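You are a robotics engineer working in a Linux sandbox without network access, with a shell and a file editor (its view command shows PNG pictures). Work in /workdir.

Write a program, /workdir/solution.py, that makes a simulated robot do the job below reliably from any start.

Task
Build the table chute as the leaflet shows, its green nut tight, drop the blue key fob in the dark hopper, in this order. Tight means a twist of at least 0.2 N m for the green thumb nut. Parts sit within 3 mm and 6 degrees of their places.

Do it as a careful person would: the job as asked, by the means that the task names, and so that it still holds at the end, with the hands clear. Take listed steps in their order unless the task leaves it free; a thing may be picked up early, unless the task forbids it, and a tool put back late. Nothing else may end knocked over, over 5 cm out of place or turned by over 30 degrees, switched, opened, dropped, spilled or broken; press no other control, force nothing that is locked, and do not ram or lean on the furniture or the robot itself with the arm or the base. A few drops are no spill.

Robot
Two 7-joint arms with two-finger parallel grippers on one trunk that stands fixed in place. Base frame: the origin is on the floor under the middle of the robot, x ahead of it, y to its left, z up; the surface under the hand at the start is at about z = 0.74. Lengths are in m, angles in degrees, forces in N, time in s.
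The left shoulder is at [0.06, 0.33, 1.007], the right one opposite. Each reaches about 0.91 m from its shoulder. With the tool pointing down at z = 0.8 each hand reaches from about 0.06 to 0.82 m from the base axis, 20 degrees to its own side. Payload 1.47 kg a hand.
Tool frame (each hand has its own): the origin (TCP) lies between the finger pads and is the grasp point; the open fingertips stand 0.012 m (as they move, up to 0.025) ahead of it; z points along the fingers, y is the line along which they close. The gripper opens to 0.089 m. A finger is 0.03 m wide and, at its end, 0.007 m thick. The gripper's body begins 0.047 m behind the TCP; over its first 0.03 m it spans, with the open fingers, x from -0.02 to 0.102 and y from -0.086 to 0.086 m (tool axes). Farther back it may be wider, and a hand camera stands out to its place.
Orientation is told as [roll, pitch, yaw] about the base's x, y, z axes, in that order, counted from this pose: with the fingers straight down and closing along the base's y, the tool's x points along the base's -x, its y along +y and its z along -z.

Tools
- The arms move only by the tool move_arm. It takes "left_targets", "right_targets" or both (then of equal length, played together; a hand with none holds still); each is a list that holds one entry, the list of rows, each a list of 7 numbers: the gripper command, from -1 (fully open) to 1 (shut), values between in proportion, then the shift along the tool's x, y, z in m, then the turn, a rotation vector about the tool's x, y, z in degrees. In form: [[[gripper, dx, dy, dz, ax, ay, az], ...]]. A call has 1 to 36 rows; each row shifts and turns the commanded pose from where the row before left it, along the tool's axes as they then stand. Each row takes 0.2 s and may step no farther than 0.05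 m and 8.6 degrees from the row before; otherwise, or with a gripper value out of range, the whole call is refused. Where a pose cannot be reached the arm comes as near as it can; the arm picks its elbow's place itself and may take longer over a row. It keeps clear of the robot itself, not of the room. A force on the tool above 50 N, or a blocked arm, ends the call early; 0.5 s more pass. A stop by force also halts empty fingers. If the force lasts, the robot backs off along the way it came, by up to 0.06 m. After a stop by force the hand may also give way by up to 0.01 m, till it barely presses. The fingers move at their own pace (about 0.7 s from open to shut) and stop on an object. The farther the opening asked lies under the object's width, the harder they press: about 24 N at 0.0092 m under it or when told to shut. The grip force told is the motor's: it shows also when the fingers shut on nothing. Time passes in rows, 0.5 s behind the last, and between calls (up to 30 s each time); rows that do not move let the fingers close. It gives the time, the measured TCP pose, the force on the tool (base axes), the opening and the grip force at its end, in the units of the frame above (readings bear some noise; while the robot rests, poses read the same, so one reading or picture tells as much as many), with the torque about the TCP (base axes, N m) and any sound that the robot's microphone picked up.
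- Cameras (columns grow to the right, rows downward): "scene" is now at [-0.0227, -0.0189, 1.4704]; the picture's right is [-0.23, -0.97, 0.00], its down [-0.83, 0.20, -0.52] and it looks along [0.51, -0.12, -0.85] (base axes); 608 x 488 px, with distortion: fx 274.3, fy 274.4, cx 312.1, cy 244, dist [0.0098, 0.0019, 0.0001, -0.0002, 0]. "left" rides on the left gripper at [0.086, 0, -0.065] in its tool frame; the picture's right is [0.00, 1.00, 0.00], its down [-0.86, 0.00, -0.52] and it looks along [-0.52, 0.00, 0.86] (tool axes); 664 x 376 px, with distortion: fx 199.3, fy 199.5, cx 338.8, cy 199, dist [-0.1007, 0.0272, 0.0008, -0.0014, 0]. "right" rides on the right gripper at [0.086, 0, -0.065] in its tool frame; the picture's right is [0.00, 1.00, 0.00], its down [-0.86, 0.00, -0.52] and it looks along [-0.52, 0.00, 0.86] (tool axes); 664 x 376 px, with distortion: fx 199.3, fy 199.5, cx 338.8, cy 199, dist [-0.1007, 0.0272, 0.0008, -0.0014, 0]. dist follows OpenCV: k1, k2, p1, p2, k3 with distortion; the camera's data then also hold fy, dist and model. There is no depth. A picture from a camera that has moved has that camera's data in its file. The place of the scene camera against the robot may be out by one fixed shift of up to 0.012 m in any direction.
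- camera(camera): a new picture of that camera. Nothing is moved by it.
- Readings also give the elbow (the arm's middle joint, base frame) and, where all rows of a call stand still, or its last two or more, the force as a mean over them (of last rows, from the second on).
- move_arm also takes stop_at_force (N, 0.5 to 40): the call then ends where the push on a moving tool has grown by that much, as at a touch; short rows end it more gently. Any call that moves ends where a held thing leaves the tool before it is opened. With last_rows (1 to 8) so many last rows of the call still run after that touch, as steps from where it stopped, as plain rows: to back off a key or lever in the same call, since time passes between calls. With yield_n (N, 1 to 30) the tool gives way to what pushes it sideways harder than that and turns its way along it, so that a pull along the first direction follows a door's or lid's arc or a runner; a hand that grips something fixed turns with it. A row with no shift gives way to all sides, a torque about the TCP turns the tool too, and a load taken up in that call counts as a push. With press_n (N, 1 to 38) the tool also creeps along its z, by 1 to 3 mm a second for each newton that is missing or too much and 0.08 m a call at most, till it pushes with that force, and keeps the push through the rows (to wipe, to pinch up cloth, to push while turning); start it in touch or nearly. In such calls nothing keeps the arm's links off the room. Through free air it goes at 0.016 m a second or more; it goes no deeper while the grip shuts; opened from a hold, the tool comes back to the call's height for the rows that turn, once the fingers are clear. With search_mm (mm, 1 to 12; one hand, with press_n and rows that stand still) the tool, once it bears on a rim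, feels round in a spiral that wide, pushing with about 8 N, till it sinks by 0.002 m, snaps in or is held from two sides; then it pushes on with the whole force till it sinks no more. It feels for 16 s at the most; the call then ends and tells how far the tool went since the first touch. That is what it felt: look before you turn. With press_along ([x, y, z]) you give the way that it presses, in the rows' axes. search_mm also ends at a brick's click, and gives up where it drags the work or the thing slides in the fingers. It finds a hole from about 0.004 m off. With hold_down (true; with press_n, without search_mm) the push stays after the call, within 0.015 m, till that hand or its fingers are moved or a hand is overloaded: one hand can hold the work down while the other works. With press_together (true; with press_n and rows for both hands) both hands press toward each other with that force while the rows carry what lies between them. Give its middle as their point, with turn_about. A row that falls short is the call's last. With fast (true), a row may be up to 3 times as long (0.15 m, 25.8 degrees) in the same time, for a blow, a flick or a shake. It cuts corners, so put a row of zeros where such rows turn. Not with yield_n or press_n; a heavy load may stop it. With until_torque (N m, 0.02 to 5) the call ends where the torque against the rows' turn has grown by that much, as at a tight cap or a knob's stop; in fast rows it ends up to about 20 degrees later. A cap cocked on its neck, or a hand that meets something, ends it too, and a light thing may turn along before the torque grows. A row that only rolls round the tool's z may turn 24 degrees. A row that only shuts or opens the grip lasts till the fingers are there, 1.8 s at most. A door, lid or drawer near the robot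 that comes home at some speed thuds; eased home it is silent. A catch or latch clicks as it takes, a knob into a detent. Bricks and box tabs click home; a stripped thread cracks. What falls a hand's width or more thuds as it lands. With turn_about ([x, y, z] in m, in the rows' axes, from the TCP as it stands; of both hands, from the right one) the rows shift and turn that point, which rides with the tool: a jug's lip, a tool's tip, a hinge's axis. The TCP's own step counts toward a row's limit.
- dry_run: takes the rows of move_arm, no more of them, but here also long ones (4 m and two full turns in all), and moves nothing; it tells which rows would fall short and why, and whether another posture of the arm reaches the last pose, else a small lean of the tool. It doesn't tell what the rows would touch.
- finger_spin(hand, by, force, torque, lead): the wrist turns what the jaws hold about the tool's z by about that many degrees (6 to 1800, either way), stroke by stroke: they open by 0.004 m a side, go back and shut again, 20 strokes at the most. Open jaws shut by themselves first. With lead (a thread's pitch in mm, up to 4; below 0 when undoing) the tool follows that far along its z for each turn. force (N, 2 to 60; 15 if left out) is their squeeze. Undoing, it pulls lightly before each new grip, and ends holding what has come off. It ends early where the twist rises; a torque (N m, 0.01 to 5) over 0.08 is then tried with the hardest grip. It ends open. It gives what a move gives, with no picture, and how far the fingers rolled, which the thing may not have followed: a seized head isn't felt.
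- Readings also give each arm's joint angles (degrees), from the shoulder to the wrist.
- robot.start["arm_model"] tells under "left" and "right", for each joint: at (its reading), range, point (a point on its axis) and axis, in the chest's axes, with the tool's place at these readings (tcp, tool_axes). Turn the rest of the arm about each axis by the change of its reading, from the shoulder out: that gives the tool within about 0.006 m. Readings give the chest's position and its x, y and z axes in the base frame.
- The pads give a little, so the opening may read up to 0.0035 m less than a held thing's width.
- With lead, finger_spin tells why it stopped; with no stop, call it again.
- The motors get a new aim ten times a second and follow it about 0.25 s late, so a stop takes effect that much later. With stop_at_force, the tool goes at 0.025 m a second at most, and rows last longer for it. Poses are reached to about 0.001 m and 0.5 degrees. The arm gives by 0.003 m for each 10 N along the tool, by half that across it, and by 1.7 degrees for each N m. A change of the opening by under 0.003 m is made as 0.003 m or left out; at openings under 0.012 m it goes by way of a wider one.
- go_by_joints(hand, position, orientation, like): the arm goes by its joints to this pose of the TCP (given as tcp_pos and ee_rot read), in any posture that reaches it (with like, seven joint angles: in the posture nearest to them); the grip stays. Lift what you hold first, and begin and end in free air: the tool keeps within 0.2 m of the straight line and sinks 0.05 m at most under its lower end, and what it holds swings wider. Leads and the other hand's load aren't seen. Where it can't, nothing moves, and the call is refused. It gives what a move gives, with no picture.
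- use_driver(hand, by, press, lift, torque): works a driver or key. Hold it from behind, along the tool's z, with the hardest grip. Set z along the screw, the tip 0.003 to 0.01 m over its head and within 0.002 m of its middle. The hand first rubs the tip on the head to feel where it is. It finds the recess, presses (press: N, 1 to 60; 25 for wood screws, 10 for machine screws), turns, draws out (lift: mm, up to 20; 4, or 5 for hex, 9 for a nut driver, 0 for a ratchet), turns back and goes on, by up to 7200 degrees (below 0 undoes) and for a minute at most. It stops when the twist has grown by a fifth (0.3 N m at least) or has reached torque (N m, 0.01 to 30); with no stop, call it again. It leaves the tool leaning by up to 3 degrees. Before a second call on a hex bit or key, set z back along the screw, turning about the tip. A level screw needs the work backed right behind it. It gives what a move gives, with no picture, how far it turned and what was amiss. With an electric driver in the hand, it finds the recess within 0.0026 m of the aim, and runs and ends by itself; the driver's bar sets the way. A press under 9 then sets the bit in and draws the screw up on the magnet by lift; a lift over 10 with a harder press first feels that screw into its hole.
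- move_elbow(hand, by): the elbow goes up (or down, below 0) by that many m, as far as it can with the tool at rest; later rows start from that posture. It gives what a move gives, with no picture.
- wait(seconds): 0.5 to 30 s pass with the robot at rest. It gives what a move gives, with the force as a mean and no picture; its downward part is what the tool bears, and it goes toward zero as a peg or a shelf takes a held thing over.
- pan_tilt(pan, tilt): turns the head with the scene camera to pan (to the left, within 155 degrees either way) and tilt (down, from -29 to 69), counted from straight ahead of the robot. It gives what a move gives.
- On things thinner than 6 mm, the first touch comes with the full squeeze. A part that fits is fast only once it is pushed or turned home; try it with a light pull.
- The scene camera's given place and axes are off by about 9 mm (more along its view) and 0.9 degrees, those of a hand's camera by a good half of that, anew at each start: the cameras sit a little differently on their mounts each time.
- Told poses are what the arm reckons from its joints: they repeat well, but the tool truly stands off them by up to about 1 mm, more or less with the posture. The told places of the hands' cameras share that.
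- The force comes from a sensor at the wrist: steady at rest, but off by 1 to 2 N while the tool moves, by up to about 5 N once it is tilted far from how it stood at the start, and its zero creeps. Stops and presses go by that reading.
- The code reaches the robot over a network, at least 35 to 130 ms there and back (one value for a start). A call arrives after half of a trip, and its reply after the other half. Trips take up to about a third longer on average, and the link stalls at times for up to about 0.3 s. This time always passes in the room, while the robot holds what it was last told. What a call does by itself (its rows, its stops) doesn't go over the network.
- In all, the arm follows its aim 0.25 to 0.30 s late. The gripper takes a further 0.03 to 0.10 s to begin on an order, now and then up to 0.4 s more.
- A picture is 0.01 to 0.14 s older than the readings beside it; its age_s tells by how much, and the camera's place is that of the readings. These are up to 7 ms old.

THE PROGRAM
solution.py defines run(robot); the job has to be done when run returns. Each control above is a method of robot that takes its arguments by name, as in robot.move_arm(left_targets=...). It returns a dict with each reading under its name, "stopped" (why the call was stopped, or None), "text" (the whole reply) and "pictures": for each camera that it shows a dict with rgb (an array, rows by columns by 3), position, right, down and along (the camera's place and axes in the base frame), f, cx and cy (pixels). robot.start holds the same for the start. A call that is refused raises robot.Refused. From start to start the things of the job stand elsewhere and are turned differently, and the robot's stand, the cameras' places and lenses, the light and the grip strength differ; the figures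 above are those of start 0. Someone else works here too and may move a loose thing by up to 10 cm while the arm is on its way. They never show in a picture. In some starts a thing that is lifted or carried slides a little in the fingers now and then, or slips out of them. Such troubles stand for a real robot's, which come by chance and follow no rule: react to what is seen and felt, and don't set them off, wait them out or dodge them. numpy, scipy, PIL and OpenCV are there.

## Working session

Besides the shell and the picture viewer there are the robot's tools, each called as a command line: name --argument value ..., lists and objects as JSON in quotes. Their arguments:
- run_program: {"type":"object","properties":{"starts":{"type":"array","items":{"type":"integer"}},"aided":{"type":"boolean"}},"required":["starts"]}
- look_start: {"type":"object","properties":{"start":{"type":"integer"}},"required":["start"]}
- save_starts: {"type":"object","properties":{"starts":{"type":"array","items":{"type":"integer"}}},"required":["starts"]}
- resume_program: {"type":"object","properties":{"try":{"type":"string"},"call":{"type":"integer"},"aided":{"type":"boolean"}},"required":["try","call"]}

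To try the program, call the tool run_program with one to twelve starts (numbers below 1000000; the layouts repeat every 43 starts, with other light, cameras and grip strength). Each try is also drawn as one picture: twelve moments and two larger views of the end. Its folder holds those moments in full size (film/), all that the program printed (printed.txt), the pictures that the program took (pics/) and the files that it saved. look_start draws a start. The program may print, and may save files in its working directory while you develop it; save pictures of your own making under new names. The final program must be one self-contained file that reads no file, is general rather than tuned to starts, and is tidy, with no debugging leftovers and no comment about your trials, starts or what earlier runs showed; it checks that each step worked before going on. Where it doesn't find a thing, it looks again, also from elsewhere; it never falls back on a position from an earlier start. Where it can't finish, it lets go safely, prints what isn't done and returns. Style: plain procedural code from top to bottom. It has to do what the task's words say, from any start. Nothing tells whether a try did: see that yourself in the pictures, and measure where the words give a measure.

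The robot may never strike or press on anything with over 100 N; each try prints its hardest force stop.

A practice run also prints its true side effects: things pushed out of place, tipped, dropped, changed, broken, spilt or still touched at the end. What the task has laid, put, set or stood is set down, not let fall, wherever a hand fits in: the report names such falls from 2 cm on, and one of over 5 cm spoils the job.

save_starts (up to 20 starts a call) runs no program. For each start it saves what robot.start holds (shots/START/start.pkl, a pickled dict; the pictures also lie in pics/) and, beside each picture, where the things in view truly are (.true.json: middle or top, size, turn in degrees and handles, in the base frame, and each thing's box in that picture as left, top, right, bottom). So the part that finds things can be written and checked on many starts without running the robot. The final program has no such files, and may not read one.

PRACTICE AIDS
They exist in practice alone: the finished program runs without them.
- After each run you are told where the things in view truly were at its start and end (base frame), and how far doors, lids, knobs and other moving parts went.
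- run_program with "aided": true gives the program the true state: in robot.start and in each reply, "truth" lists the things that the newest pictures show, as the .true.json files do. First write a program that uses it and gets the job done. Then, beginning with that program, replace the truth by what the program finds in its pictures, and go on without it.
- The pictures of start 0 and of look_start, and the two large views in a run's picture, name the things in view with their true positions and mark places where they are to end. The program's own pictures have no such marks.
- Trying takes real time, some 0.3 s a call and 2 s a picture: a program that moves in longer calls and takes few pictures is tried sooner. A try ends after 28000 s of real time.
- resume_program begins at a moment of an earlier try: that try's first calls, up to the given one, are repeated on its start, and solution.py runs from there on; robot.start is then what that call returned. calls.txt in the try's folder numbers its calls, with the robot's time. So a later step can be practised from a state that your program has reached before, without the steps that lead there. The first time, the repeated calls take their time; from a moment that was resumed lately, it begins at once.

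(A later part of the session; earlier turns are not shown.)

```bash
cd /workdir && cat src/g_find.py
```

```text
# ---------------------------------------------------------------- finding the things

TABLE_Z = 0.74
TABLE = (-0.26, 0.38, -0.50, 0.72)      # where things may lie, counted from the plate
SEEN, SURE, CERTAIN = 0.42, 0.55, 0.75  # the support from which on a thing counts as seen, and surely so from afar or close by
FLOORS = {"plate": PLATE_TOP, "pillar board": BOARD_TOP, "print board": BOARD_TOP, "dish": 3.0}
COLOURS = {"full pillar board": "grey", "full print board": "grey", "guard": "orange", "nut": "green", "sign": "green",
           "fob": "blue", "hopper": "dark", "low section": "dark", "medium section": "dark", "high section": "dark"}


def calibrate(views, names, reaches, with_pads=True):
    """Fits the cameras' mounts and the places of some standing things to all the views together.

    The hands' own open fingers, which stand close to the lenses, tell a shifted camera from a turned one.
    """
    size = 12 + 6 * len(names)
    stiffness, drift = np.zeros((size, size)), np.zeros(size)
    for k in range(0, size, 6):
        stiffness[k:k + 6, k:k + 6] = stiffness_of((6, 6, 6), (0.5, 0.5, 0.5)) if k < 12 else STANDING
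    drift[:12] = np.concatenate([to_step(MOUNTS[hand]) for hand in HANDS])
    for reach in reaches:
        parts = []
        for view in views:
            found = [edge_equations(view, MODELS[name], PLACES[name], reach, blockers_for(name)) for name in names]
            if with_pads and view["width"] > OPEN - 0.6:
                found.append(edge_equations(view, OPEN_PADS, view["tool"], reach + 1, in_hand=True))
            for k, (offsets, weights, thing, camera) in enumerate(found):
                slopes, first = np.zeros((len(offsets), size + 6)), 6 * HANDS.index(view["hand"])
                slopes[:, first:first + 6], slopes[:, 12 + 6 * k:18 + 6 * k] = camera, thing
                parts.append((offsets, weights, slopes[:, :size]))
        step = robust_step(*(np.concatenate(column) for column in zip(*parts)), stiffness, drift, reach)
        drift += step
        for k, hand in enumerate(HANDS):
            MOUNTS[hand] = MOUNTS[hand] @ from_step(step[6 * k:6 * k + 6])
        for k, name in enumerate(names):
            PLACES[name] = nudged(MODELS[name], PLACES[name], step[12 + 6 * k:18 + 6 * k])


def find_plate(views):
    tiles = [shift(x, y, TABLE_Z) @ turn("z", yaw) for x in np.arange(0.3, 0.8, 0.12)
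             for y in np.arange(-0.6, 0.3, 0.12) for yaw in (-5, 0, 5)]
    model = MODELS["plate"]
    best = sweep(model, tiles, views, 0.06, 0.008, blur=2.0)[0][1]
    best = sweep(model, [best @ turn("z", yaw) for yaw in range(-4, 5, 2)], views, 0.012, 0.003, blur=2.0)[0][1]
    PLACES["plate"] = fit(model, best, views, STANDING, reaches=(6, 4, 3))


def unexplained(view, colour):
    """The view with all that the known things explain masked out, for a search by colour or (None) by edges."""
    clear = view["clear"].copy()
    for name, pose in PLACES.items():
        model = MODELS[name]
        if not colour:
            for x, y in visible_edges(view, model, pose)[1]:
                cv2.circle(clear, (int(x + 0.5), int(y + 0.5)), 2, 0, -1)
        for piece in np.split(model["corners"], model["cuts"]):
            if name != "dish" and (name not in FLOORS or colour == "grey" or piece[:, 2].min() > 0):
                piece = carry(inverse(eye_of(view)) @ pose, piece)
                rim = (piece + np.linspace(0, 1, 7)[:, None, None, None] * (piece[:, None] - piece)).reshape(-1, 3)
                if np.sum(rim[:, 2] > 0.03) > 2:
                    cv2.fillConvexPoly(clear, cv2.convexHull(project(view, rim[rim[:, 2] > 0.03]).astype(np.int32)), 0)
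    return clear


def table_grid(stride, near):
    """Points that cover the table, and which of them lie close enough to where a thing was."""
    grid = np.mgrid[TABLE[0]:TABLE[1]:stride, TABLE[2]:TABLE[3]:stride, 0:1]
    floor = carry(PLACES["plate"], grid.reshape(3, -1).T)
    wanted = np.full(len(floor), True) if near is None else np.linalg.norm(floor[:, :2] - near[:2], axis=1) < 0.15 + stride
    return floor, grid.shape[1:3], wanted


def coloured_spots(views, colour, size, height, near):
    """The likeliest places for a blob of this colour and size, as (x, y)."""
    floor, shape, wanted = table_grid(0.004, near)
    total, weight = 0, 0.3
    for view in views:
        clear = unexplained(view, colour)
        nearness = np.minimum(1, (0.5 / np.linalg.norm(floor - eye_of(view)[:3, 3], axis=1)) ** 3)
        for share in (0.3, 0.7):
            pixels = pixels_of(view, floor + share * height * UP)
            counts = nearness * look_up(clear, pixels)
            total, weight = total + counts * look_up(colour_map(view, colour), pixels), weight + counts
    votes = (total / weight).reshape(shape)
    votes = np.subtract(*(cv2.GaussianBlur(votes, (0, 0), share * size / 0.004) for share in (0.3, 0.7)))
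    votes[[0, -1]], votes[:, [0, -1]] = 1, 1
    peaks = np.flatnonzero(((votes >= cv2.dilate(votes, np.ones((7, 7)))) & (votes > 0.02) & (votes < 1)).ravel() & wanted)
    peaks = peaks[np.argsort(-votes.ravel()[peaks])][:6]
    return floor[[peak for peak in peaks if votes.flat[peak] > 0.3 * votes.flat[peaks[0]]], :2]


def nearest_views(views, point, count=5):
    """The views that show a point from closest."""
    round_it = point + box(-1, 1, -1, 1, -1, 1) * 0.015
    showing = [view for view in views if look_up(view["clear"], pixels_of(view, round_it)).sum() > 1]
    return sorted(showing, key=lambda view: np.linalg.norm(eye_of(view)[:3, 3] - point))[:count]


def ground_under(spot):
    """The point under a spot on which a thing would rest: on the table, the plate, a board or in the dish."""
    heights = [TABLE_Z]
    for name, top in FLOORS.items():
        if name in PLACES:
            x, y, _ = carry(inverse(PLACES[name]), np.r_[spot[:2], TABLE_Z])
            if depth_in(BODIES[name], np.array([[x, y, MM]]))[0] < 0:
                heights.append(PLACES[name][2, 3] + top * MM)
    return np.r_[spot[:2], max(heights)]


def set_at(name, pose, ground):
    """A pose on level ground, moved to bring the thing's middle over this point of the ground."""
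    return shift(*(ground[:2] - middle_of(name, pose)[:2]), ground[2]) @ pose


def middle_of(name, pose=None):
    return carry(PLACES[name] if pose is None else pose, MODELS[name]["middle"])


def overlaps(model, pose, others, depth):
    return any(depth_in(other, carry(inverse(other_pose) @ pose, model["points"])).min() < -depth
               for other, other_pose in others)


def settle(name, pose, views, reaches=(5, 3, 2, 2), may_lean=False):
    """Fits a thing at its present height and tilt, and freely if it may lean; gives (support, pose)."""
    model, blockers = MODELS[name], blockers_for(name)
    views = nearest_views(views, middle_of(name, pose))
    if not views:
        return 0.0, pose
    level = fit(model, pose, views, ROUND if is_round(name, pose) else STANDING, blockers, reaches)
    results = [(support(model, level, views, blockers), level)]
    if may_lean or name in ("guard", "dish"):
        leaning = fit(model, level, views, LOOSE, blockers, reaches[:2] + reaches)
        results.append((support(model, leaning, views, blockers) - (0.02 if name in ("guard", "dish") else 0.07), leaning))
    return max(results, key=lambda entry: entry[0])


def is_round(name, pose):
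    return name in ("nut", "dish") and pose[2, 2] > 0.99


def is_free(name, pose):
    return name == "dish" or not overlaps(MODELS[name], pose, blockers_for(name, "leaflet"), 0.005)


def likely_spots(name, views, stance, near):
    """The points of the ground where the thing may be in this stance, by its colour or by its edges, likeliest first."""
    model = MODELS[name]
    size = np.ptp(carry(stance, model["corners"]), axis=0)
    if name in COLOURS:
        return [ground_under(spot) for spot in coloured_spots(views, COLOURS[name], size[:2].mean(), size[2], near)]
    turned = [turn("z", yaw) @ stance for yaw in range(0, 1 if name == "dish" else 90 if size[2] > size[0] else 180, 15)]
    floor, _, wanted = table_grid(0.08, near)
    bare = [dict(view, maps={1.2: edge_field(view, 1.2) * unexplained(view, None)[..., None]}) for view in views]
    tiles = [sweep(model, [set_at(name, pose, ground) for pose in turned], nearest_views(bare, ground),
                   0.04, 0.004, blur=1.2, samples=60)[0] for ground in map(ground_under, floor[wanted] + (0.04, 0.04, 0))]
    return [ground_under(middle_of(name, pose)) for _, pose in sorted(tiles, key=lambda entry: -entry[0])[:10]]


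def sightings(name, views, stance, near):
    """Places where the thing may be in this stance, as (support, pose)."""
    model, coloured = MODELS[name], name in COLOURS
    size = np.ptp(carry(stance, model["corners"]), axis=0)
    yaws = range(0, 360, 6 if size.max() > 0.17 else 10) if coloured else range(0, 90 if size[2] > size[0] else 180, 10)
    turned = [turn("z", yaw) @ stance for yaw in ([0] if is_round(name, stance) else yaws)]
    span, found = max(0.35 * size[:2].max(), 0.009) if coloured else 0.008, []
    for ground in likely_spots(name, views, stance, near):
        rough = sweep(model, [set_at(name, pose, ground) for pose in turned], nearest_views(views, ground),
                      span, max(span / 9, 0.002), blockers_for(name), 1.5 if coloured else 1.0)
        found += [(*settle(name, pose, views, may_lean=near is not None), pose) for _, pose in rough[:2]]
    found = [entry for entry in found if is_free(name, entry[1])]
    if found and coloured and name != "nut":
        pose = max(found, key=lambda entry: entry[0])[2]
        middle = pose[:3, 3] if name == "hopper" else middle_of(name, pose)
        found += [settle(name, shift(*middle) @ turn("z", yaw) @ shift(*-middle) @ pose, views, may_lean=near is not None)
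                  for yaw in (90, 180, 270)]
    return [entry[:2] for entry in found]


def leaning_sightings(name, views, near):
    """Places where the thing may lean on something, as (support, pose)."""
    model, found = MODELS[name], []
    turned = [turn("z", yaw) @ stance for stance in leanings_of(name) for yaw in range(0, 360, 15)]
    for ground in likely_spots(name, views, STANCES[name][1], near)[:2]:
        close, span = nearest_views(views, ground, 4), max(0.35 * model["radius"], 0.012)
        rough = sweep(model, [set_at(name, pose, ground) for pose in turned], close, span, span / 5, blur=2.0, samples=60)
        for _, pose in rough[:30]:
            pose = fit(model, pose, close, LOOSE, blockers_for(name), (7, 5, 4, 3, 2, 2))
            found.append((support(model, pose, close, blockers_for(name)) - 0.07, pose))
    return [entry for entry in found if is_free(name, entry[1])]


def right_way_up(pose, views):
    """The sign's pose, turned over if its white lettering lies in its lower half."""
    middle, balance = MODELS["sign"]["middle"], 0
    face = np.mgrid[-20:21:4, 0:1, -11:12].reshape(3, -1).T * MM
    for view in nearest_views(views, carry(pose, middle)):
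        side = np.sign(carry(inverse(pose), eye_of(view)[:3, 3])[1]) * MODELS["sign"]["half"][1]
        balance += look_up(view["image"], pixels_of(view, carry(pose, middle + face + (0, side, 0))))[:, 0] @ face[:, 2]
    return pose if balance > 0 else pose @ shift(*middle) @ turn("y", 180) @ shift(*-middle)


def find(name, views, near=None, guesses=()):
    """Looks for a thing at the guessed poses, then in one stance after the other; notes its place if it is there.

    Near is given with close views of that place, and there the thing may also lean.
    """
    PLACES.pop(name, None)
    rivals = [other for other in PILLAR_UNDER if name in PILLAR_UNDER and other != name and other not in PLACES]
    guessed = [settle(name, pose, views, may_lean=near is not None) for pose in guesses]
    best, place = max([(SEEN, None)] + guessed, key=lambda entry: entry[0])
    for k, stance in enumerate(STANCES[name] + [None] * (near is not None)):
        if best > (SURE if near is None else CERTAIN) and (name != "guard" or k == 0):
            break
        found = leaning_sightings(name, views, near) if stance is None else sightings(name, views, stance, near)
        for backing, pose in sorted(found, key=lambda entry: -entry[0]):
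            if backing > best and all(settle(other, pose, views)[0] < backing for other in rivals):
                best, place = backing, pose
    if place is not None:
        PLACES[name] = right_way_up(place, views) if name == "sign" and place[2, 2] < 0.9 else place
    return place is not None


def follow(name, views, least=SEEN):
    """Fits a known thing anew; tells whether it is still about there."""
    backing, pose = settle(name, PLACES[name], views)
    if backing > least:
        PLACES[name] = pose
    return backing > least


def find_board(board, views):
    """Finds a board by its outline with its racks full."""
    known = {name: PLACES.pop(name) for name in (board, *RACKED[board]) if name in PLACES}
    found = find("full " + board, views)
    PLACES.update(known)
    if found:
        PLACES[board] = PLACES.pop("full " + board)
    return found


def find_leaflet(views):
    tiles = [PLACES["plate"] @ shift(0.3, y) @ turn("z", yaw) for y in (-0.16, 0, 0.16) for yaw in range(-21, 22, 3)]
    best = sweep(MODELS["leaflet"], tiles, views, 0.08, 0.008, blur=2.0)[0][1]
    PLACES["leaflet"] = fit(MODELS["leaflet"], best, views, STANDING, reaches=(6, 4, 3, 2))


def find_the_rest(views):
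    """Notes the places of the things that are still missing, and refines all places and the cameras' mounts."""
    for board, racked in RACKED.items():
        if board not in PLACES and find_board(board, views):
            for name, x in racked.items():
                backing, pose = settle(name, PLACES[board] @ shift(x * MM, 0, BOARD_TOP * MM), views, (2,))
                if backing > 0.35:
                    PLACES[name] = pose
    for name in ("guard", "nut", "hopper", "high section", "medium section", "low section", "dish", "sign", "fob",
                 "tall pillar", "medium pillar", "short pillar"):
        if name not in PLACES:
            find(name, views)
    calibrate(views, [name for name in PLACES if name not in ("dish", "guard", "leaflet")], (3, 2, 2))
    for name in {"dish", "guard"} & set(PLACES):
        follow(name, views)
```

```bash
cd /workdir && cat src/h_plan.py
```

```text
# ---------------------------------------------------------------- where the parts belong, and how they are held

ORDER = ("short pillar", "medium pillar", "tall pillar", "low section", "medium section", "high section",
         "hopper", "nut", "guard", "sign", "fob")
SOCKET_DEPTH, SOCKET_BACK = 14.0, 6.8    # a section's socket: how deep it is, and how far uphill of the middle
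STAND_OFF, LIFT = 0.08, 0.04        # a hand looks from so far behind its grip, and lifts by so much
HOVER = 0.012                       # a held part is looked at so high over the mouth of its seat
PITCH, NUT_OPENING, TIGHT = 0.001, 35.0, 0.2
MOST_TILT = 72                      # how far (degrees) the fingers may point away from straight down
FAILED = []                         # the hands and tool poses with which this step has gone wrong


def seat_of(name):
    """A part's place on the plate, and how far it goes in (m)."""
    if name in SOCKET_Y:
        x, y, z, yaw, depth = 0, SOCKET_Y[name], PLATE_TOP, 0, 18
    elif name in PILLAR_UNDER:
        pillar = PILLAR_UNDER[name]
        x, y, yaw, depth = 0, SOCKET_Y[pillar] - SOCKET_BACK, -90, SOCKET_DEPTH
        z = PLATE_TOP + PILLAR_HEIGHT[pillar] - depth
    else:
        x, y, z, yaw, depth = {"hopper": (MAST_X - HOPPER_HOLE, MAST_Y, MAST_TOP, -90, STUD_TOP - MAST_TOP),
                               "nut": (MAST_X, MAST_Y, MAST_TOP + HOPPER_ARM, 0, STUD_TOP - MAST_TOP - HOPPER_ARM),
                               "guard": (*GUARD_SLOT, PLATE_TOP, 0, 17.5), "sign": (*SIGN_SLOT, PLATE_TOP, -90, 11),
                               "fob": (MAST_X - HOPPER_HOLE, MAST_Y, MAST_TOP + 12, 45, HOPPER_RIM - 12)}[name]
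    return shift(x * MM, y * MM, z * MM) @ turn("z", yaw), depth * MM


def hover_over(move):
    """Where the held thing waits over its goal; a section keeps clear of the one below it."""
    aside = 0.004 * PLACES["plate"][:3, 1] * (move["home"] and move["name"] in PILLAR_UNDER)
    return shift(*aside) @ raised(move["goal"], move["rise"])


def likenesses(name):
    """The turns of a part that make no difference to the job."""
    middle = MODELS[name]["middle"]
    if name in SOCKET_Y:
        turns = [turn("z", yaw) @ turn("x", flip) for yaw in range(0, 360, 90) for flip in (0, 180)]
    elif name == "fob":
        turns = [turn("z", yaw) @ turn("x", flip) for yaw in range(0, 360, 45) for flip in (0, 90, 180, 270)]
    else:
        turns = [turn("z", yaw) for yaw in range(0, 360, {"nut": 15, "sign": 180}.get(name, 360))]
    return [shift(*middle) @ pose @ shift(*-middle) for pose in turns]


def homes_of(name):
    return [PLACES["plate"] @ seat_of(name)[0] @ pose for pose in likenesses(name)]


def pinches_of(name):
    """Where a part can be pinched (mm): (closing axis, width, middle of the pinch, reach past it, demerit)."""
    x, y, z = np.eye(3)
    if name in PILLAR_HEIGHT:
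        return [(axis, 19.8, (0, 0, height), past, demerit)
                for end, past, demerit in ((20, 17, 0), (13, 11, 0.7), (13, 2, 2.5), (13, -4, 4))
                for height in (end, PILLAR_HEIGHT[name] - end) for axis in (x, y)]
    if name in PILLAR_UNDER:
        top, length = {"low section": (43, 64.8), "medium section": (47, 64.8), "high section": (66, 68)}[name]
        return ([(y, 55.6, (offset, 0, top - max(offset, 0) / 2), 12, abs(offset) / 15) for offset in (0, -12, 12, -21, 21)]
                + [(y, 55.6, (offset, 0, 18), 12, 2) for offset in (16, -16)]
                + [(y, 2.8, (0, side, top + 5), 9, 5) for side in (26.4, -26.4)]
                + [(x, length, (32.4 - length / 2, side, 22), 12, 4) for side in (20, -20)])
    funnel = [turn("z", yaw)[:3, :3] for yaw in (0, 180, 270)]
    return {"hopper": [(x, 32, (0, along, 7), 5.5, abs(along - HOPPER_HOLE) / 12) for along in (HOPPER_HOLE, 72, 62)]
                      + [(side @ (0.907, 0, -0.421), 3.3, side @ (35.9, 0, 36), 8, 8) for side in funnel],
            "nut": [(turn("z", yaw)[:3, 0], 27.2, (0, 0, 8), 3.5, 0) for yaw in range(0, 180, 15)],
            "guard": [(x, 58, (0, 0.454 * (along - 54.2), along), 9, 0) for along in (52, 58, 64, 70, 76)]
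                     + [(x, 40.2, (0, 0, along), 7, 1.5) for along in (12, 22, 30)],
            "sign": [(x, 60, (0, across, 26), 9, abs(across) / 12) for across in (0, 6, -6, 10, -10)] + [(y, 4.8, (0, 0, 26), 9, 0)],
            "fob": [(y, 5.6, (0, 0, 13), 6, 0), (z, 18.6, (0, 0, 9.3), 4, 0), (x, 44.6, (0, 0, 12), 5, 2)]}[name]


def tilt_of(tool):
    return np.degrees(np.arccos(np.clip(-tool[2, 2], -1, 1)))


def pad_contact(name, hold, width):
    """The area (mm2) in which the lesser pad touches the part."""
    patch = np.mgrid[-15:16, 0:1, fingertip(width) - 34.5:fingertip(width)].reshape(3, -1).T
    return min(np.sum(depth_in(MODELS[name], carry(hold, (patch + (0, side * (width / 2 - 0.8), 0)) * MM)) < 0)
               for side in (1, -1))


def grips_for(name, pose):
    """The ways to hold a thing that lies at this pose. A grip's hold is the tool's pose in the thing's frame."""
    floor = max(carry(pose, MODELS[name]["corners"])[:, 2].min(), TABLE_Z)
    grips = []
    for across, width, middle, past, demerit in pinches_of(name):
        if abs(pose[2, :3] @ across) > 0.75:
            continue
        first = unit(across[2] * across - UP) if abs(across[2]) < 0.5 else np.array([1.0, 0, 0])
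        tips = box(-15.5, 15.5, -width / 2 - 7, width / 2 + 7, fingertip(width), fingertip(width)) * MM
        for angle in np.radians(np.arange(0, 360, 10)):
            along = first * np.cos(angle) + np.cross(across, first) * np.sin(angle)
            tool = pose @ pose_of((middle + along * (past - fingertip(width))) * MM,
                                  np.c_[np.cross(across, along), across, along])
            if tilt_of(tool) > MOST_TILT:
                continue
            sunk = floor + 1.2 * MM - carry(tool, tips)[:, 2].min()
            if sunk > 0 and abs(tool[2, 0]) > 0.1:
                tool = tool @ shift(x=np.clip(sunk / tool[2, 0], -8 * MM, 8 * MM))
                sunk = floor + 1.2 * MM - carry(tool, tips)[:, 2].min()
            for lift in {max(sunk + extra * MM, 0) for extra in ((0, 3, 6.5) if name == "guard" else (0,))}:
                hold = inverse(pose) @ raised(tool, lift)
                area = pad_contact(name, hold, width)
                if area >= 12:
                    flaw = demerit + 15 / area ** 0.5 - 0.4
                    grips += [{"name": name, "hold": hold @ turn("z", roll), "width": width, "flaw": flaw} for roll in (0, 180)
                              if gap_between(MODELS[name], np.eye(4), hand_model(width + 3), hold @ turn("z", roll), MM) > 0]
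    return grips


# ---------------------------------------------------------------- room and reach

def gap_between(model, pose, other, other_pose, enough):
    """The distance between two solids, or enough if it is more than that."""
    gap, to_other = enough, inverse(other_pose) @ pose
    for a, b, to_b in ((other, model, inverse(to_other)), (model, other, to_other)):
        if (np.abs(carry(to_b, a["middle"]) - b["middle"]) > b["half"] + np.abs(to_b[:3, :3]) @ a["half"] + enough).any():
            break
        points = carry(to_b, a["points"])
        points = points[(np.abs(points - b["middle"]) < b["half"] + enough).all(axis=1)]
        if len(points):
            gap = min(gap, depth_in(b, points).min())
    return gap


def room_for(model, pose, skip=(), enough=0.03):
    """How far a solid at this pose is from the table and from all things but those to skip."""
    gaps = [gap_between(model, pose, BODIES[name], place, enough) for name, place in PLACES.items() if name not in skip]
    return min(gaps + [enough] + [carry(pose, model["corners"])[:, 2].min() - TABLE_Z] * ("table" not in skip))


def forearm_room(hand, joints):
    """How far the wrist and the forearm are from the table and all things."""
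    _, elbows, wrists = arm_poses(ARMS[hand], joints)
    points = wrists + np.linspace(0, 0.8, 7)[:, None] * (elbows - wrists)
    gaps = [depth_in(BODIES[name], carry(inverse(place), points)).min() for name, place in PLACES.items()]
    return min(gaps + [points[:, 2].min() - TABLE_Z]) - 0.055


def openings(width):
    """The openings (mm) with which a hand may come to a thing of this width or leave it, widest first."""
    return [min(max(width + extra, 13), OPEN) for extra in (20, 12, 7)]


def reach_cost(hand, tool, ways):
    """What it costs the arm to reach this pose and the ends of the ways that lead to it; inf if it can't."""
    joints, cost = best_posture(ARMS[hand], tool)
    for way in ways:
        if joints is not None:
            cost = max(cost, best_posture(ARMS[hand], shift(*way) @ tool, joints)[1])
    return 0.35 * cost + (tilt_of(tool) / 35) ** 2


def crowding(hand, tool, grip, way, ways_out):
    """What the nearness of other things costs a hand at a grip, as (cost, opening, way out).

    The shut hand has to pass along the way, and the open one along one of the ways out.
    """
    name, shut = grip["name"], hand_model(grip["width"])
    joints = best_posture(ARMS[hand], tool)[0]
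    best = (np.inf, None, None)
    if room_for(shut, tool, [name]) < 0.7 * MM or forearm_room(hand, joints) < 0.005:
        return best
    passing = min(room_for(shut, shift(*way * share) @ tool, [name]) for share in (0.15, 0.4, 0.7, 1))
    for k, opening in enumerate(openings(grip["width"])):
        for way_out in ways_out:
            poses = [shift(*way_out * share) @ raised(tool, 0.005) for share in (0, 0.15, 0.35, 0.65, 1)]
            room = min([passing] + [room_for(hand_model(opening), pose, [name]) for pose in poses])
            if room > 1.5 * MM:
                best = min(best, (0.5 * k + (5 * MM / room) ** 2, opening, way_out), key=lambda entry: entry[0])
            if room > 7 * MM:
                return best
    return best


def ways_back(hand, tool):
    """The straight ways between a grip and the pose from which the hand looks at it."""
    ways = [-STAND_OFF * tool[:3, 2]] + [STAND_OFF * UP] * int(tilt_of(tool) > 5)
    return [way for way in ways if np.isfinite(reach_cost(hand, tool, [way]))]


def stop_cost(hand, grip, pose, rise, known, exact):
    """What it costs to take or leave a thing at this pose, as (cost, opening, way out); by reach alone unless exact."""
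    tool = pose @ grip["hold"]
    if tilt_of(tool) > MOST_TILT:
        return np.inf, None, None
    key = (hand, exact, round(grip["width"]), np.round(tool * 1e4).astype(int).tobytes())
    if key not in known:
        cost = reach_cost(hand, tool, [rise * UP])
        cost += 3 * sum(hand == other and np.less(apart(tool, failed), (0.015, 25)).all() for other, failed in FAILED)
        known[key] = (cost, None, None)
        if exact and np.isfinite(cost):
            extra, opening, way = crowding(hand, tool, grip, rise * UP, ways_back(hand, tool))
            known[key] = (cost + extra, opening, way)
    return known[key]


def screwed(axis, degrees):
    """The motion of the nut when it is screwed down by so many degrees about the upright through a point."""
    return shift(*axis) @ shift(z=-PITCH * degrees / 360) @ turn("z", -degrees) @ shift(*-axis)


def stroke_from(hand, tool):
    """How far (degrees) the hand can screw the nut down from this pose without letting go."""
    joints, axis = best_posture(ARMS[hand], tool)[0], homes_of("nut")[0][:3, 3]
    for degrees in range(0, 180, 15):
        turned = screwed(axis, degrees + 15) @ tool
        posture, cost = best_posture(ARMS[hand], turned, joints)
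        if (cost > 7 or np.abs(posture - joints).max() > 30 or forearm_room(hand, posture) < 0.005
                or room_for(hand_model(NUT_OPENING), turned, ["nut"]) < 0.0015):
            return degrees
        joints = posture
    return 180


def seating_cost(hand, grip, goal, known):
    """What it costs to press a part home in a makeshift grip, or to screw the nut down in short strokes."""
    if grip["name"] != "nut":
        return max(grip["flaw"] - 2.5, 0) ** 2 / 2
    tool = goal @ grip["hold"]
    key = (hand, np.round(tool * 1e4).astype(int).tobytes())
    if key not in known:
        known[key] = stroke_from(hand, tool)
    return 180 / known[key] if known[key] >= 30 else np.inf


def best_goal(hand, grip, goals, known, limit=np.inf, onward=None):
    """The best of the goals, each a (pose, rise), for a thing in this grip, if it costs less than the limit."""
    best = None
    options = [(stop_cost(hand, grip, goal, rise, known, False)[0], k) for k, (goal, rise) in enumerate(goals)]
    for least, k in sorted(options):
        if not least < limit:
            break
        goal, rise = goals[k]
        cost, *going = stop_cost(hand, grip, goal, rise, known, True)
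        if cost < limit and onward:
            cost += onward(hand, grip, goal, known)
        if cost < limit:
            best, limit = {**grip, "cost": cost, "hand": hand, "goal": goal, "rise": rise, "going": going}, cost
    return best


def best_move(name, pose, goals, known, onward=None, enough=0.0):
    """The best hand and grip to bring a thing from its pose to one of the goals, or None.

    Onward tells what is still to pay from a goal on. The search ends early at a cost that is low enough.
    """
    best, limit = None, np.inf
    grips = [grip for grip in grips_for(name, pose) if any(tilt_of(goal @ grip["hold"]) <= MOST_TILT for goal, _ in goals)]
    starts = [(grip["flaw"] + 0.3 * (hand != BUSY["hand"]), hand, grip) for grip in grips for hand in HANDS]
    starts = [(cost + stop_cost(hand, grip, pose, LIFT, known, False)[0], cost, hand, grip) for cost, hand, grip in starts]
    for least, cost, hand, grip in sorted(starts, key=lambda entry: entry[0]):
        if not least < limit or limit < enough:
            break
        if len(goals) == 1 and not best_goal(hand, grip, goals, known, limit - least):
            continue
        taking, *coming = stop_cost(hand, grip, pose, LIFT, known, True)
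        move = best_goal(hand, grip, goals, known, limit - cost - taking, onward) if cost + taking < limit else None
        if move:
            limit = cost + taking + move["cost"]
            best = {**move, "cost": limit, "coming": coming}
    return best


# ---------------------------------------------------------------- choosing the next move

EASY = 10.0     # a move that costs less needs no search for a better way
TABLE_FRONT = -0.22
NUDGE, DISH_WALL = 0.028, 0.061     # how far the dish gives way; how far from its middle shut fingers meet its wall
NUDGED = []     # the dish gives way once at most


def home_goals(name):
    return [(home, seat_of(name)[1] + HOVER) for home in homes_of(name)]


def move_home(name, pose, known, enough=0.0):
    """The best move that brings a part from this pose straight to its place, or None."""
    move = best_move(name, pose, home_goals(name), known, seating_cost, enough)
    return move and {**move, "home": True}


def level_stances(name):
    """A thing's usual stance on the bare table, and its other ones."""
    return STANCES[name][:1], STANCES[name][1:2 if name == "guard" else None]


def rests_for(name, stances):
    """Goals on the table in these stances, turned all ways, on free spots that are handy for both arms."""
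    model, plate = MODELS[name], PLACES["plate"]
    spots = carry(plate, np.mgrid[-0.19:0.2:0.015, -0.38:0.62:0.02, 0:1].reshape(3, -1).T)
    room = np.min([depth_in(BODIES[other], carry(inverse(place), spots + height * UP))
                   for other, place in PLACES.items() if other != name for height in (0.004, 0.03)], axis=0)
    merit = np.minimum(room, model["radius"] + 0.05) - 0.25 * np.linalg.norm(spots[:, :2] - (0.42, 0), axis=1)
    spots = spots[[k for k in np.argsort(-merit) if room[k] > model["half"].min() + 0.025]]
    goals = []
    for turned in (turn("z", yaw) @ stance for stance in stances for yaw in range(0, 360, 45)):
        chosen = []
        for spot in spots:
            if len(chosen) < 2 and all(np.linalg.norm(spot - other) > 0.15 for other in chosen):
                goal = set_at(name, turned, ground_under(spot))
                on_table = carry(inverse(plate) @ goal, model["corners"])[:, 0].min() > TABLE_FRONT
                if on_table and room_for(model, goal, [name, "table"]) > 0.02:
                    chosen.append(spot)
                    goals.append((goal, 0.02))
    return goals


def move_by_table(name, known, onward_needed=True):
    """The best move to a rest on the table from which the part can go home, or at least stands better."""
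    costs, usual = {}, STANCES[name][0][2, :3]

    def onward(hand, grip, goal, known):
        if goal.tobytes() not in costs:
            move = move_home(name, goal, known, EASY / 2)
            turned_up = goal[2, :3] @ usual - PLACES[name][2, :3] @ usual
            costs[goal.tobytes()] = move["cost"] if move else 40 - 5 * turned_up if turned_up > 0.3 else np.inf
        return 3 + costs[goal.tobytes()]

    for stances in level_stances(name):
        move = best_move(name, PLACES[name], rests_for(name, stances), known, onward if onward_needed else None, 2 * EASY)
        if move:
            return {**move, "home": False}
    return None


def goal_for_held(move, keep):
    """Plans anew for the held thing: to the same end if that is to be kept and can be reached, else to a rest."""
    name, hand, grip = move["name"], move["hand"], {**move, "hold": HELD["hold"]}
    best = None
    if keep and move["home"]:
        best = best_goal(hand, grip, home_goals(name), {}, onward=seating_cost)
    elif keep:
        best = best_goal(hand, grip, [(move["goal"], move["rise"])], {})
    for stances in level_stances(name):
        best = best or best_goal(hand, {**grip, "home": False}, rests_for(name, stances), {})
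    return best


def loose_near(name, places):
    """The other loose things that lie near these places, nearest first."""
    gaps = {other: min(np.linalg.norm((middle_of(other) - place)[:2]) for place in places)
            for other in ORDER + ("dish",) if other in PLACES and other not in BUILT + [name]}
    return sorted((other for other in gaps if gaps[other] < 0.17), key=gaps.get)


def shut_in_by(name):
    """A later part that the hands would hardly get at once this one is home, or None."""
    def taking(other):
        move = best_move(other, PLACES[other], [(PLACES[other], LIFT)], {}, enough=EASY)
        return move["cost"] if move else np.inf

    place, home = PLACES[name], homes_of(name)[0]
    for other in loose_near(name, [middle_of(name, home)]):
        if other != "dish":
            PLACES[name] = home
            later = taking(other)
            PLACES[name] = place
            if later > EASY and later > taking(other) + 3:
                return other
    return None


def in_the_way(name, cost):
    """The loose thing without which a part could go home for much less than this cost, or None."""
    for other in loose_near(name, [middle_of(name), middle_of(name, homes_of(name)[0])]):
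        place = PLACES.pop(other)
        move = move_home(name, PLACES[name], {}, EASY) or cost == np.inf and move_by_table(name, {})
        PLACES[other] = place
        if move and move["cost"] + 6 < cost:
            return other
    return None


def next_move(name):
    """The move that brings a part home or, where that is hard, makes it easier; "dish" if the dish has to give way."""
    other = shut_in_by(name)
    aside = other and move_by_table(other, {}, False)
    if aside:
        return aside
    known = {}
    move = move_home(name, PLACES[name], known)
    if move is None or move["cost"] > EASY:
        options = [option for option in (move, move_by_table(name, known)) if option]
        move = min(options, key=lambda option: option["cost"], default=None)
        other = in_the_way(name, move["cost"] if move else np.inf)
        if other == "dish" and not NUDGED:
            return "dish"
        aside = other in ORDER and move_by_table(other, {}, False)
    return aside or move
```

```bash
cd /workdir && cat src/i_route.py src/j_work.py
```

```text
# ---------------------------------------------------------------- routes through free air

MARGIN = 0.02


def held_pose(tool):
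    return tool @ inverse(HELD["hold"])


def room_at(hand, tool, joints):
    """How far the arm, its hand and what it holds are from the table and all things."""
    solids = [(hand_model(width_of(hand)), tool)] + ([(BODIES[HELD["name"]], held_pose(tool))] if HELD else [])
    return min([room_for(model, pose, enough=MARGIN) for model, pose in solids] + [forearm_room(hand, joints)])


def ladder(hand, tool, joints):
    """Poses that lead up and away from a pose step by step, each with its joint angles."""
    rungs, room = [(tool, joints)], room_at(hand, tool, joints)
    while len(rungs) < 11 and tool[2, 3] < 1.22:
        inward = unit((ARMS[hand]["shoulder"] - tool[:3, 3]) * (1, 1, 0))
        options = []
        for rank, way in enumerate((UP, -tool[:3, 2], UP + inward, UP - inward, inward)):
            step = 0.04 * unit(way)
            posture = best_posture(ARMS[hand], shift(*step) @ tool, joints)[0]
            if posture is not None and np.abs(posture - joints).max() < 45:
                rooms = [room_at(hand, shift(*step * share) @ tool, posture) for share in (0.3, 0.65, 1)]
                options.append((min(*rooms, room + MM, 0.008) - rank * 0.1 * MM, rooms[-1], step, posture))
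                if min(rooms) >= min(room, 0.008):
                    break
        least, reached, step, posture = max(options, key=lambda entry: entry[0], default=(-np.inf,) * 4)
        if least < min(room - MM, 0.003):
            break
        tool, joints, room = shift(*step) @ tool, posture, reached
        rungs.append((tool, joints))
    return rungs


def swing_is_clear(hand, start, end, leeway):
    """Whether the arm keeps its margin on the way between two postures, and the tool its leeway from the straight line."""
    path = np.linspace(start, end, int(np.abs(end - start).max() / 2.5) + 2)
    tools = arm_poses(ARMS[hand], path)[0]
    places = tools[:, :3, 3]
    line = np.linspace(places[0], places[-1], 30)
    if (places[:, 2].min() < min(places[0, 2], places[-1, 2]) - leeway
            or np.linalg.norm(places[:, None] - line, axis=2).min(axis=1).max() > 0.13 + leeway):
        return False
    coarse_first = sorted(range(len(path)), key=lambda k: (k not in (0, len(path) - 1), k % 5))
    return all(room_at(hand, tools[k], path[k]) >= MARGIN for k in coarse_first)


def swings_between(hand, start, end, detour, leeway):
    """Clear swings from one posture to another as (pose, joints), straight or by way of a high pose; else None."""
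    arm = ARMS[hand]
    last = (arm_poses(arm, end)[0][0], end)
    if not detour:
        return [last] if swing_is_clear(hand, start, end, leeway) else None
    halfway = (start + end) / 2
    for height in (1.1, 1.2, 1.28):
        tool = arm_poses(arm, halfway)[0][0]
        tool = within_reach(hand, raised(tool, max(height - tool[2, 3], 0)))
        joints = best_posture(arm, tool, halfway)[0]
        if joints is not None and swing_is_clear(hand, start, joints, leeway) and swing_is_clear(hand, joints, end, leeway):
            return [(tool, joints), last]
    return None


def within_reach(hand, tool):
    """The pose, drawn level toward the middle of the arm's reach till the arm gets there with ease."""
    for _ in range(40):
        if best_posture(ARMS[hand], tool)[1] < 5:
            break
        tool = shift(*0.02 * unit(np.array([0.4, SIDE[hand] * 0.3, tool[2, 3]]) - tool[:3, 3])) @ tool
    return tool


def route_to(hand, target):
    """The lowest clear route as (poses to climb through, swings, poses to sink through), or None."""
    joints = best_posture(ARMS[hand], target)[0]
    if joints is None:
        return None
    out, back = ladder(hand, tool_of(hand), joints_of(hand)), ladder(hand, target, joints)
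    free_out, free_back = ([k for k, rung in enumerate(rungs) if room_at(hand, *rung) >= MARGIN] for rungs in (out, back))
    pairs = sorted(((i, j) for i in free_out for j in free_back), key=lambda pair: pair[0] ** 2 + pair[1] ** 2)
    for detour, leeway in ((False, 0.04), (True, 0.04), (False, 0.25), (True, 0.25)):
        for i, j in pairs[::-1][:12] if detour else pairs:
            swings = swings_between(hand, out[i][1], back[j][1], detour, leeway)
            if swings:
                return ([pose for pose, _ in out[1:i + 1]], swings[:-1] + [back[j]], [pose for pose, _ in back[:j][::-1]])
    return None


def travel(robot, hand, target):
    """Brings the tool to the target through free air; tells whether it got there unstopped."""
    distance, angle = apart(tool_of(hand), target)
    if distance < 0.012 and angle < 8:
        return glide(robot, hand, target, stop_at_force=6)
    route = route_to(hand, target)
    if route is None:
        return False
    climb, swings, sink = route
    return (glide(robot, hand, *climb) and all(swing(robot, hand, *stage) for stage in swings)
            and glide(robot, hand, *sink[:-1]) and glide(robot, hand, *sink[-1:], stop_at_force=6))


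def park(robot, hand):
    """Puts a hand up and aside, turned as it needs the least motion."""
    spots = [fingers_down(0.27, SIDE[hand] * 0.55, 1.13, yaw) for yaw in range(0, 360, 30)]
    spots.sort(key=lambda spot: best_posture(ARMS[hand], spot, joints_of(hand))[1])
    return any(travel(robot, hand, spot) for spot in spots[:3])


def use(robot, hand):
    """Makes this hand the busy one; tells whether the other is out of its way."""
    if BUSY["hand"] != hand and park(robot, BUSY["hand"]):
        BUSY["hand"] = hand
    return BUSY["hand"] == hand


# ---------------------------------------------------------------- looking round

SURVEYS = (((0.225,), 1.08, 0.10, 0), ((0.12, 0.36), 1.0, 0.07, 40), ((0.08, 0.25, 0.42), 0.95, 0.04, 20))


def nearest_hand(spot):
    return min(HANDS, key=lambda hand: np.linalg.norm(ARMS[hand]["shoulder"] - spot))


def look_round(robot, hand, spot, height, back, twist=0):
    """Views of a spot on the table from four sides."""
    views = []
    if use(robot, hand):
        set_grip(robot, hand, OPEN)
        bearing = np.degrees(np.arctan2(*(spot - ARMS[hand]["shoulder"])[1::-1])) + twist
        turns = (50, 135, 225, 310) if SIDE[hand] * joints_of(hand)[6] < 0 else (310, 225, 135, 50)
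        for degrees in turns:
            tool = fingers_down(*spot[:2], height, bearing + SIDE[hand] * degrees) @ shift(x=back)
            while room_for(hand_model(OPEN), within_reach(hand, tool)) < MARGIN and tool[2, 3] < 1.15:
                tool = raised(tool, 0.03)
            if travel(robot, hand, within_reach(hand, tool)):
                views.append(look(robot, hand))
    return views


def survey(robot, distances, height, back, twist):
    """Views of the whole table, each half by the hand on its side, at these distances from the plate's middle."""
    views = []
    for hand in sorted(HANDS, key=lambda hand: hand != BUSY["hand"]):
        for distance in distances:
            spot = carry(PLACES["plate"], np.array([0.03, 0.075 + SIDE[hand] * distance, 0]))
            views += look_round(robot, hand, spot, height, back, twist)
    return views


# ---------------------------------------------------------------- keeping track of things

def find_again(name, views, near=None):
    """Looks for a thing where it last was, in its rack and then on the table."""
    guesses = [PLACES[name]] if name in PLACES else []
    for board, racked in RACKED.items():
        if name in racked and (board in PLACES and follow(board, views) or find_board(board, views)):
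            guesses.append(PLACES[board] @ shift(racked[name] * MM, 0, BOARD_TOP * MM))
    return find(name, views, near, guesses)


def search_near(robot, name, spot):
    """Looks from four sides of a spot for a thing, and for the loose things round it that are off their places."""
    views = look_round(robot, nearest_hand(spot), spot, 0.96, 0.07)
    moved = {other: PLACES.pop(other) for other in loose_near(name, [spot]) if other != "dish" and not follow(other, views)}
    found = find_again(name, views, spot)
    for other, place in moved.items():
        if not find(other, views, middle_of(other, place)):
            PLACES[other] = place
    return found


def search_for(robot, name):
    """Looks for a thing where it last was, then over the whole table, lower each time, and close to what shows there."""
    if name in PLACES and search_near(robot, name, middle_of(name)):
        return True
    for plan in SURVEYS:
        views = survey(robot, *plan)
        spots = [middle_of(name)] if find_again(name, views) else likely_spots(name, views, STANCES[name][1], None)[:2]
        if any(search_near(robot, name, spot) for spot in spots):
            return True
    return False


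def has_slid(view):
    """Fits the held thing in the hand; tells whether it clearly sits otherwise than it was gripped."""
    model, tool, gripped = MODELS[HELD["name"]], view["tool"], held_pose(view["tool"])
    fingers = [(hand_model(view["width"], True), tool)]
    pinch = tool @ shift(z=(fingertip(view["width"]) - 10) * MM)
    lever = pinch[:3, 3] - carry(gripped, model["middle"])
    firm = fit(model, gripped, [view], stiffness_of((6, 1, 0.1), (0.03, 0.2, 0.03), tool[:3, :3]), fingers, in_hand=True)
    sliding, results = stiffness_of((0.6, 0.3, 1.5), (0.03, 2, 0.03), tool[:3, :3], lever), []
    for drop, angle in np.mgrid[0:0.009:0.004, -8:9:4].reshape(2, -1).T:
        start = raised(pinch @ turn("y", angle) @ inverse(pinch) @ gripped, -drop)
        pose = fit(model, start, [view], sliding, fingers, (6, 4, 3, 2), True)
        likely = np.less(apart(inverse(gripped) @ pinch, inverse(pose) @ pinch), (0.009, 12)).all()
        results.append((support(model, pose, [view], fingers, True) * likely, pose))
    backing, slid = max(results, key=lambda entry: entry[0])
    moved = np.linalg.norm(carry(slid, model["corners"]) - carry(firm, model["corners"]), axis=1).max()
    clear = moved > 0.0025 and backing > max(support(model, firm, [view], fingers, True) + 0.13, 0.35)
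    HELD["hold"] = inverse(slid if clear else between(gripped, firm, 0.4)) @ tool
    return clear


def plate_offset(view):
    """The shift by which this view sees the plate off its place; it makes up for the arm's and the camera's errors."""
    model, place = MODELS["plate"], PLACES["plate"]
    blockers = blockers_for("plate") + [(MODELS[HELD["name"]], held_pose(view["tool"]))]
    pose = fit(model, place, [view], stiffness_of((1, 1, 0.01), (0.005, 0.005, 0.005)), blockers)
    return pose @ inverse(place)


def sits_home(name, views):
    """Whether the views show a part in its place."""
    backing, pose = settle(name, PLACES[name], views, (4, 3, 2))
    return (backing > 0.33 and np.linalg.norm(middle_of(name, pose) - middle_of(name)) < 0.003
            and apart(pose, PLACES[name])[1] < 5)


# ---------------------------------------------------------------- taking

def still_held(robot, move):
    """Whether the fingers, shut anew, stand on the thing. If they don't, it has fallen somewhere under the hand."""
    hand = move["hand"]
    set_grip(robot, hand, 0)
    if abs(width_of(hand) - move["width"]) < min(4, 0.6 * move["width"]):
        return True
    if HELD:
        PLACES[move["name"]] = set_at(move["name"], STANCES[move["name"]][0], ground_under(tool_of(hand)[:3, 3]))
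        HELD.clear()
    return False


def let_go(robot, hand, opening, way):
    glide(robot, hand, tool_of(hand))
    set_grip(robot, hand, opening)
    glide(robot, hand, shift(*way) @ AIMS[hand], stop_at_force=8)


def take(robot, move):
    """Comes to a thing with two looks, grips it and lifts it. Tells "held", "lost" or "again" for a new plan."""
    name, hand, (opening, way) = move["name"], move["hand"], move["coming"]
    planned = PLACES[name]
    tool = planned @ move["hold"]
    if use(robot, hand):
        set_grip(robot, hand, opening)
    if BUSY["hand"] != hand or not travel(robot, hand, shift(*way) @ tool):
        FAILED.append((hand, tool))
        return "again"
    for share, least in ((0.5, SEEN), (0, 0.3)):
        if not follow(name, [look(robot, hand)], least):
            FAILED.append((hand, tool))
            return "lost"
        if np.linalg.norm(middle_of(name) - middle_of(name, planned)) > 0.005 or apart(planned, PLACES[name])[1] > 7:
            return "again"
        tool = PLACES[name] @ move["hold"]
        reached = glide(robot, hand, shift(*way * (share + 0.4)) @ tool, shift(*way * share) @ tool, stop_at_force=5)
        if not reached:
            break
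    if not (reached and still_held(robot, move)):
        FAILED.append((hand, tool))
        let_go(robot, hand, opening, way)
        return "lost"
    HELD.update(name=name, hold=move["hold"])
    del PLACES[name]
    glide(robot, hand, raised(tool, LIFT), stop_at_force=15)
    return "held" if still_held(robot, move) else "lost"


# ---------------------------------------------------------------- putting

def height_over(hand, goal):
    return middle_of(HELD["name"], held_pose(tool_of(hand)))[2] - middle_of(HELD["name"], goal)[2]


def touch_down(robot, hand, goal, depth):
    """Lowers the held thing, slowly from just above the mouth of its seat on, till it touches."""
    tool = goal @ HELD["hold"]
    if glide(robot, hand, raised(tool, depth + 0.006), stop_at_force=4):
        glide(robot, hand, raised(tool, -0.006), pace=0.003, stop_at_force=4)


def feel_home(robot, hand, goal, depth, reach):
    """Lowers the held part and feels round for its seat if it stands on the rim; tells whether it is in."""
    touch_down(robot, hand, goal, depth)
    if height_over(hand, goal) > 0.003:
        press_down(robot, hand, 7)
    if height_over(hand, goal) > 0.003:
        press_down(robot, hand, 12, search_mm=reach)
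    if height_over(hand, goal) < depth - 0.005:
        press_down(robot, hand, 14)
    return abs(height_over(hand, goal)) < min(depth - 0.005, 0.008)


def thread_holds(robot, hand):
    """Whether the held nut resists a light pull."""
    start = tool_of(hand)
    holds = not glide(robot, hand, raised(start, 0.005), pace=0.002, stop_at_force=3)
    glide(robot, hand, start, pace=0.002, stop_at_force=4)
    return holds


def start_thread(robot, hand, goal, depth, reach):
    """Sets the nut on the stud's tip and feels round if need be; tells whether the thread has taken it."""
    touch_down(robot, hand, goal, depth)
    if thread_holds(robot, hand):
        return True
    press_down(robot, hand, 8, search_mm=reach)
    return thread_holds(robot, hand)


def twist_on(hand, axis):
    """The torque (N m) about an upright axis that works against screwing down."""
    return READING[hand + "_moment"][2] + np.cross(tool_of(hand)[:3, 3] - axis, force_of(hand))[2]


def tighten(robot, move):
    """Screws the nut down stroke by stroke, and once it is snug in small steps; tells whether it is home and tight."""
    hand, home = move["hand"], move["goal"] @ HELD["hold"]
    stroke, start = stroke_from(hand, home), AIMS[hand]
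    axis, turned, snug = middle_of("nut", held_pose(start)), 0, False
    while turned < 12 * 360:
        zero, twist = twist_on(hand, axis), 0
        set_grip(robot, hand, 0)
        if snug:
            for degrees in range(3, min(stroke, 45) + 1, 3):
                glide(robot, hand, screwed(axis, degrees) @ start)
                twist = max(twist, twist_on(hand, axis) - zero)
                if twist > 1.3 * TIGHT:
                    break
            if twist > 1.05 * TIGHT:
                return turned > 4 * 360
            snug = False
        else:
            poses = [screwed(axis, degrees) @ start for degrees in range(15, stroke + 1, 15)]
            snug = not glide(robot, hand, *poses, until_torque=0.7 * TIGHT, fast=0 < turned < 6.5 * 360)
        degrees = apart(start, tool_of(hand))[1]
        turned += degrees
        set_grip(robot, hand, NUT_OPENING)
        start = raised(start, max(-PITCH * degrees / 360, home[2, 3] - start[2, 3]))
        glide(robot, hand, *[screwed(axis, back) @ start for back in np.linspace(degrees, 0, int(degrees / 15) + 2)[1:]], fast=True)
    return False


def lower(robot, move, view, reach):
    """Brings the held thing down to its goal from where it hovers; tells whether it is there."""
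    name, hand = move["name"], move["hand"]
    if not move["home"]:
        touch_down(robot, hand, move["goal"], 0.004)
        return height_over(hand, move["goal"]) < 0.012
    goal, depth = plate_offset(view) @ move["goal"], seat_of(name)[1]
    if name == "fob":
        glide(robot, hand, raised(goal, depth) @ HELD["hold"], goal @ HELD["hold"], stop_at_force=4)
        return height_over(hand, goal) < depth / 2
    return (start_thread if name == "nut" else feel_home)(robot, hand, goal, depth, reach)


def carry_to_goal(robot, move):
    """Brings the held thing to its goal, or else to a rest on the table; gives the move that ended there, or None."""
    hand, misses, slid = move["hand"], 0, False
    for _ in range(9):
        arrived = travel(robot, hand, hover_over(move) @ HELD["hold"])
        if not still_held(robot, move):
            return None
        if not arrived:
            glide(robot, hand, raised(tool_of(hand), 0.015), stop_at_force=10)
        view = look(robot, hand)
        slid = has_slid(view) and not slid
        if not slid:
            if arrived and lower(robot, move, view, 4 + 3 * misses):
                return move
            if arrived:
                glide(robot, hand, raised(tool_of(hand), move["rise"] - height_over(hand, move["goal"])), stop_at_force=15)
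            misses += 1
            FAILED.append((hand, move["goal"] @ HELD["hold"]))
        move = goal_for_held(move, misses < 3)
        if move is None:
            break
    return None


def put(robot, move):
    """Seats the held thing or sets it down, lets go and looks at it. Tells "home", "again", "lost" or "stuck"."""
    name, hand = move["name"], move["hand"]
    ended = carry_to_goal(robot, move)
    if ended is None:
        if HELD:
            glide(robot, hand, raised(tool_of(hand), TABLE_Z - tool_of(hand)[2, 3]), stop_at_force=4)
            PLACES[name] = held_pose(tool_of(hand))
            HELD.clear()
            let_go(robot, hand, openings(move["width"])[1], STAND_OFF * UP)
        return "lost"
    tight = name != "nut" or not ended["home"] or tighten(robot, ended)
    PLACES[name] = ended["goal"]
    HELD.clear()
    let_go(robot, hand, *ended["going"])
    if not ended["home"]:
        return "again"
    if not tight:
        return "stuck"
    if name == "fob":
        del PLACES[name]
        return "home"
    if sits_home(name, [look(robot, hand)]) or sits_home(name, look_round(robot, hand, middle_of(name), 0.96, 0.07)):
        return "home"
    return "stuck" if name == "nut" else "lost"


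def nudge_dish(robot, name):
    """Slides the dish a little away from where a part lies or belongs, with shut fingers against its inner wall."""
    NUDGED.append(name)
    dish = PLACES["dish"]
    ends = [middle_of(name), middle_of(name, homes_of(name)[0])]
    away = unit(min(((middle_of("dish") - end) * (1, 1, 0) for end in ends), key=np.linalg.norm))
    ways = [turn("z", yaw)[:3, :3] @ away for yaw in (0, 20, -20, 40, -40)]
    way = max(ways, key=lambda way: room_for(BODIES["dish"], shift(*way * NUDGE) @ dish, ["dish", "plate", "table"], 0.005))
    x, y, z = middle_of("dish") + way * 0.035 + (0, 0, fingertip(0) * MM - 0.024)
    tools = [fingers_down(x, y, z, np.degrees(np.arctan2(way[1], way[0])) + side) for side in (90, -90)]
    options = [(reach_cost(hand, tool, [STAND_OFF * UP, way * 0.06]), hand, tool) for hand in HANDS for tool in tools
               if min(room_for(hand_model(0), raised(tool, height), ["dish"]) for height in (0, 0.04, STAND_OFF)) > 0.004]
    cost, hand, tool = min(options, key=lambda entry: entry[0], default=(np.inf, None, None))
    if np.isfinite(cost) and use(robot, hand):
        set_grip(robot, hand, 0)
        if not travel(robot, hand, raised(tool, STAND_OFF)):
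            return
        if glide(robot, hand, tool, stop_at_force=4):
            glide(robot, hand, shift(*way * (DISH_WALL - 0.035 + NUDGE)) @ tool, stop_at_force=10)
            pushed = (tool_of(hand) - tool)[:3, 3] @ way - (DISH_WALL - 0.035)
            PLACES["dish"] = shift(*way * max(pushed, 0)) @ dish
            glide(robot, hand, shift(*way * -0.015) @ tool_of(hand))
        glide(robot, hand, raised(tool_of(hand), STAND_OFF), stop_at_force=8)
        follow("dish", [look(robot, hand)])


# ---------------------------------------------------------------- the job

def build(robot, name):
    """Brings one part home; tells whether that worked."""
    lost = None if name in PLACES else name
    FAILED.clear()
    for _ in range(14):
        if lost and not search_for(robot, lost) and lost == name:
            return False
        move, lost = next_move(name), None
        if move is None:
            return False
        if move == "dish":
            nudge_dish(robot, name)
            continue
        state = take(robot, move)
        if state == "held":
            state = put(robot, move)
        if state in ("home", "stuck"):
            return state == "home"
        if state == "lost":
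            lost = move["name"]
    return False


def take_stock(robot):
    """Finds all things, from afar first and then with close views of the plate, and again while a part is missing."""
    views = [make_view(hand, robot.start["pictures"][hand], tool_of(hand), width_of(hand)) for hand in HANDS]
    find_plate(views)
    use(robot, "left")
    views += survey(robot, *SURVEYS[0])
    find_plate(views)
    calibrate(views, ["plate"], (6, 6, 5, 4, 3, 2), False)
    calibrate(views, ["plate"], (5, 4, 3, 2))
    find_leaflet(views)
    find_the_rest(views)
    for hand in sorted(HANDS, key=lambda hand: hand != BUSY["hand"]):
        views += look_round(robot, hand, carry(PLACES["plate"], np.array([-0.02, 0.08, 0])), 0.89, 0.03)
    calibrate(views, ["plate"], (3, 2, 2))
    find_the_rest(views)
    for plan in SURVEYS[1:]:
        if any(name not in PLACES for name in ORDER):
            views += survey(robot, *plan)
            find_the_rest(views)


def run(robot):
    note(robot.start)
    for hand in HANDS:
        ARMS[hand], AIMS[hand] = arm_geometry(robot.start, hand), tool_of(hand)
        GRIPS[hand], MOUNTS[hand] = OPEN, np.eye(4)
    take_stock(robot)
    for name in ORDER:
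        if not build(robot, name):
            print("Not done:", ", ".join(ORDER[ORDER.index(name):]))
            break
        BUILT.append(name)
    park(robot, BUSY["hand"])
```

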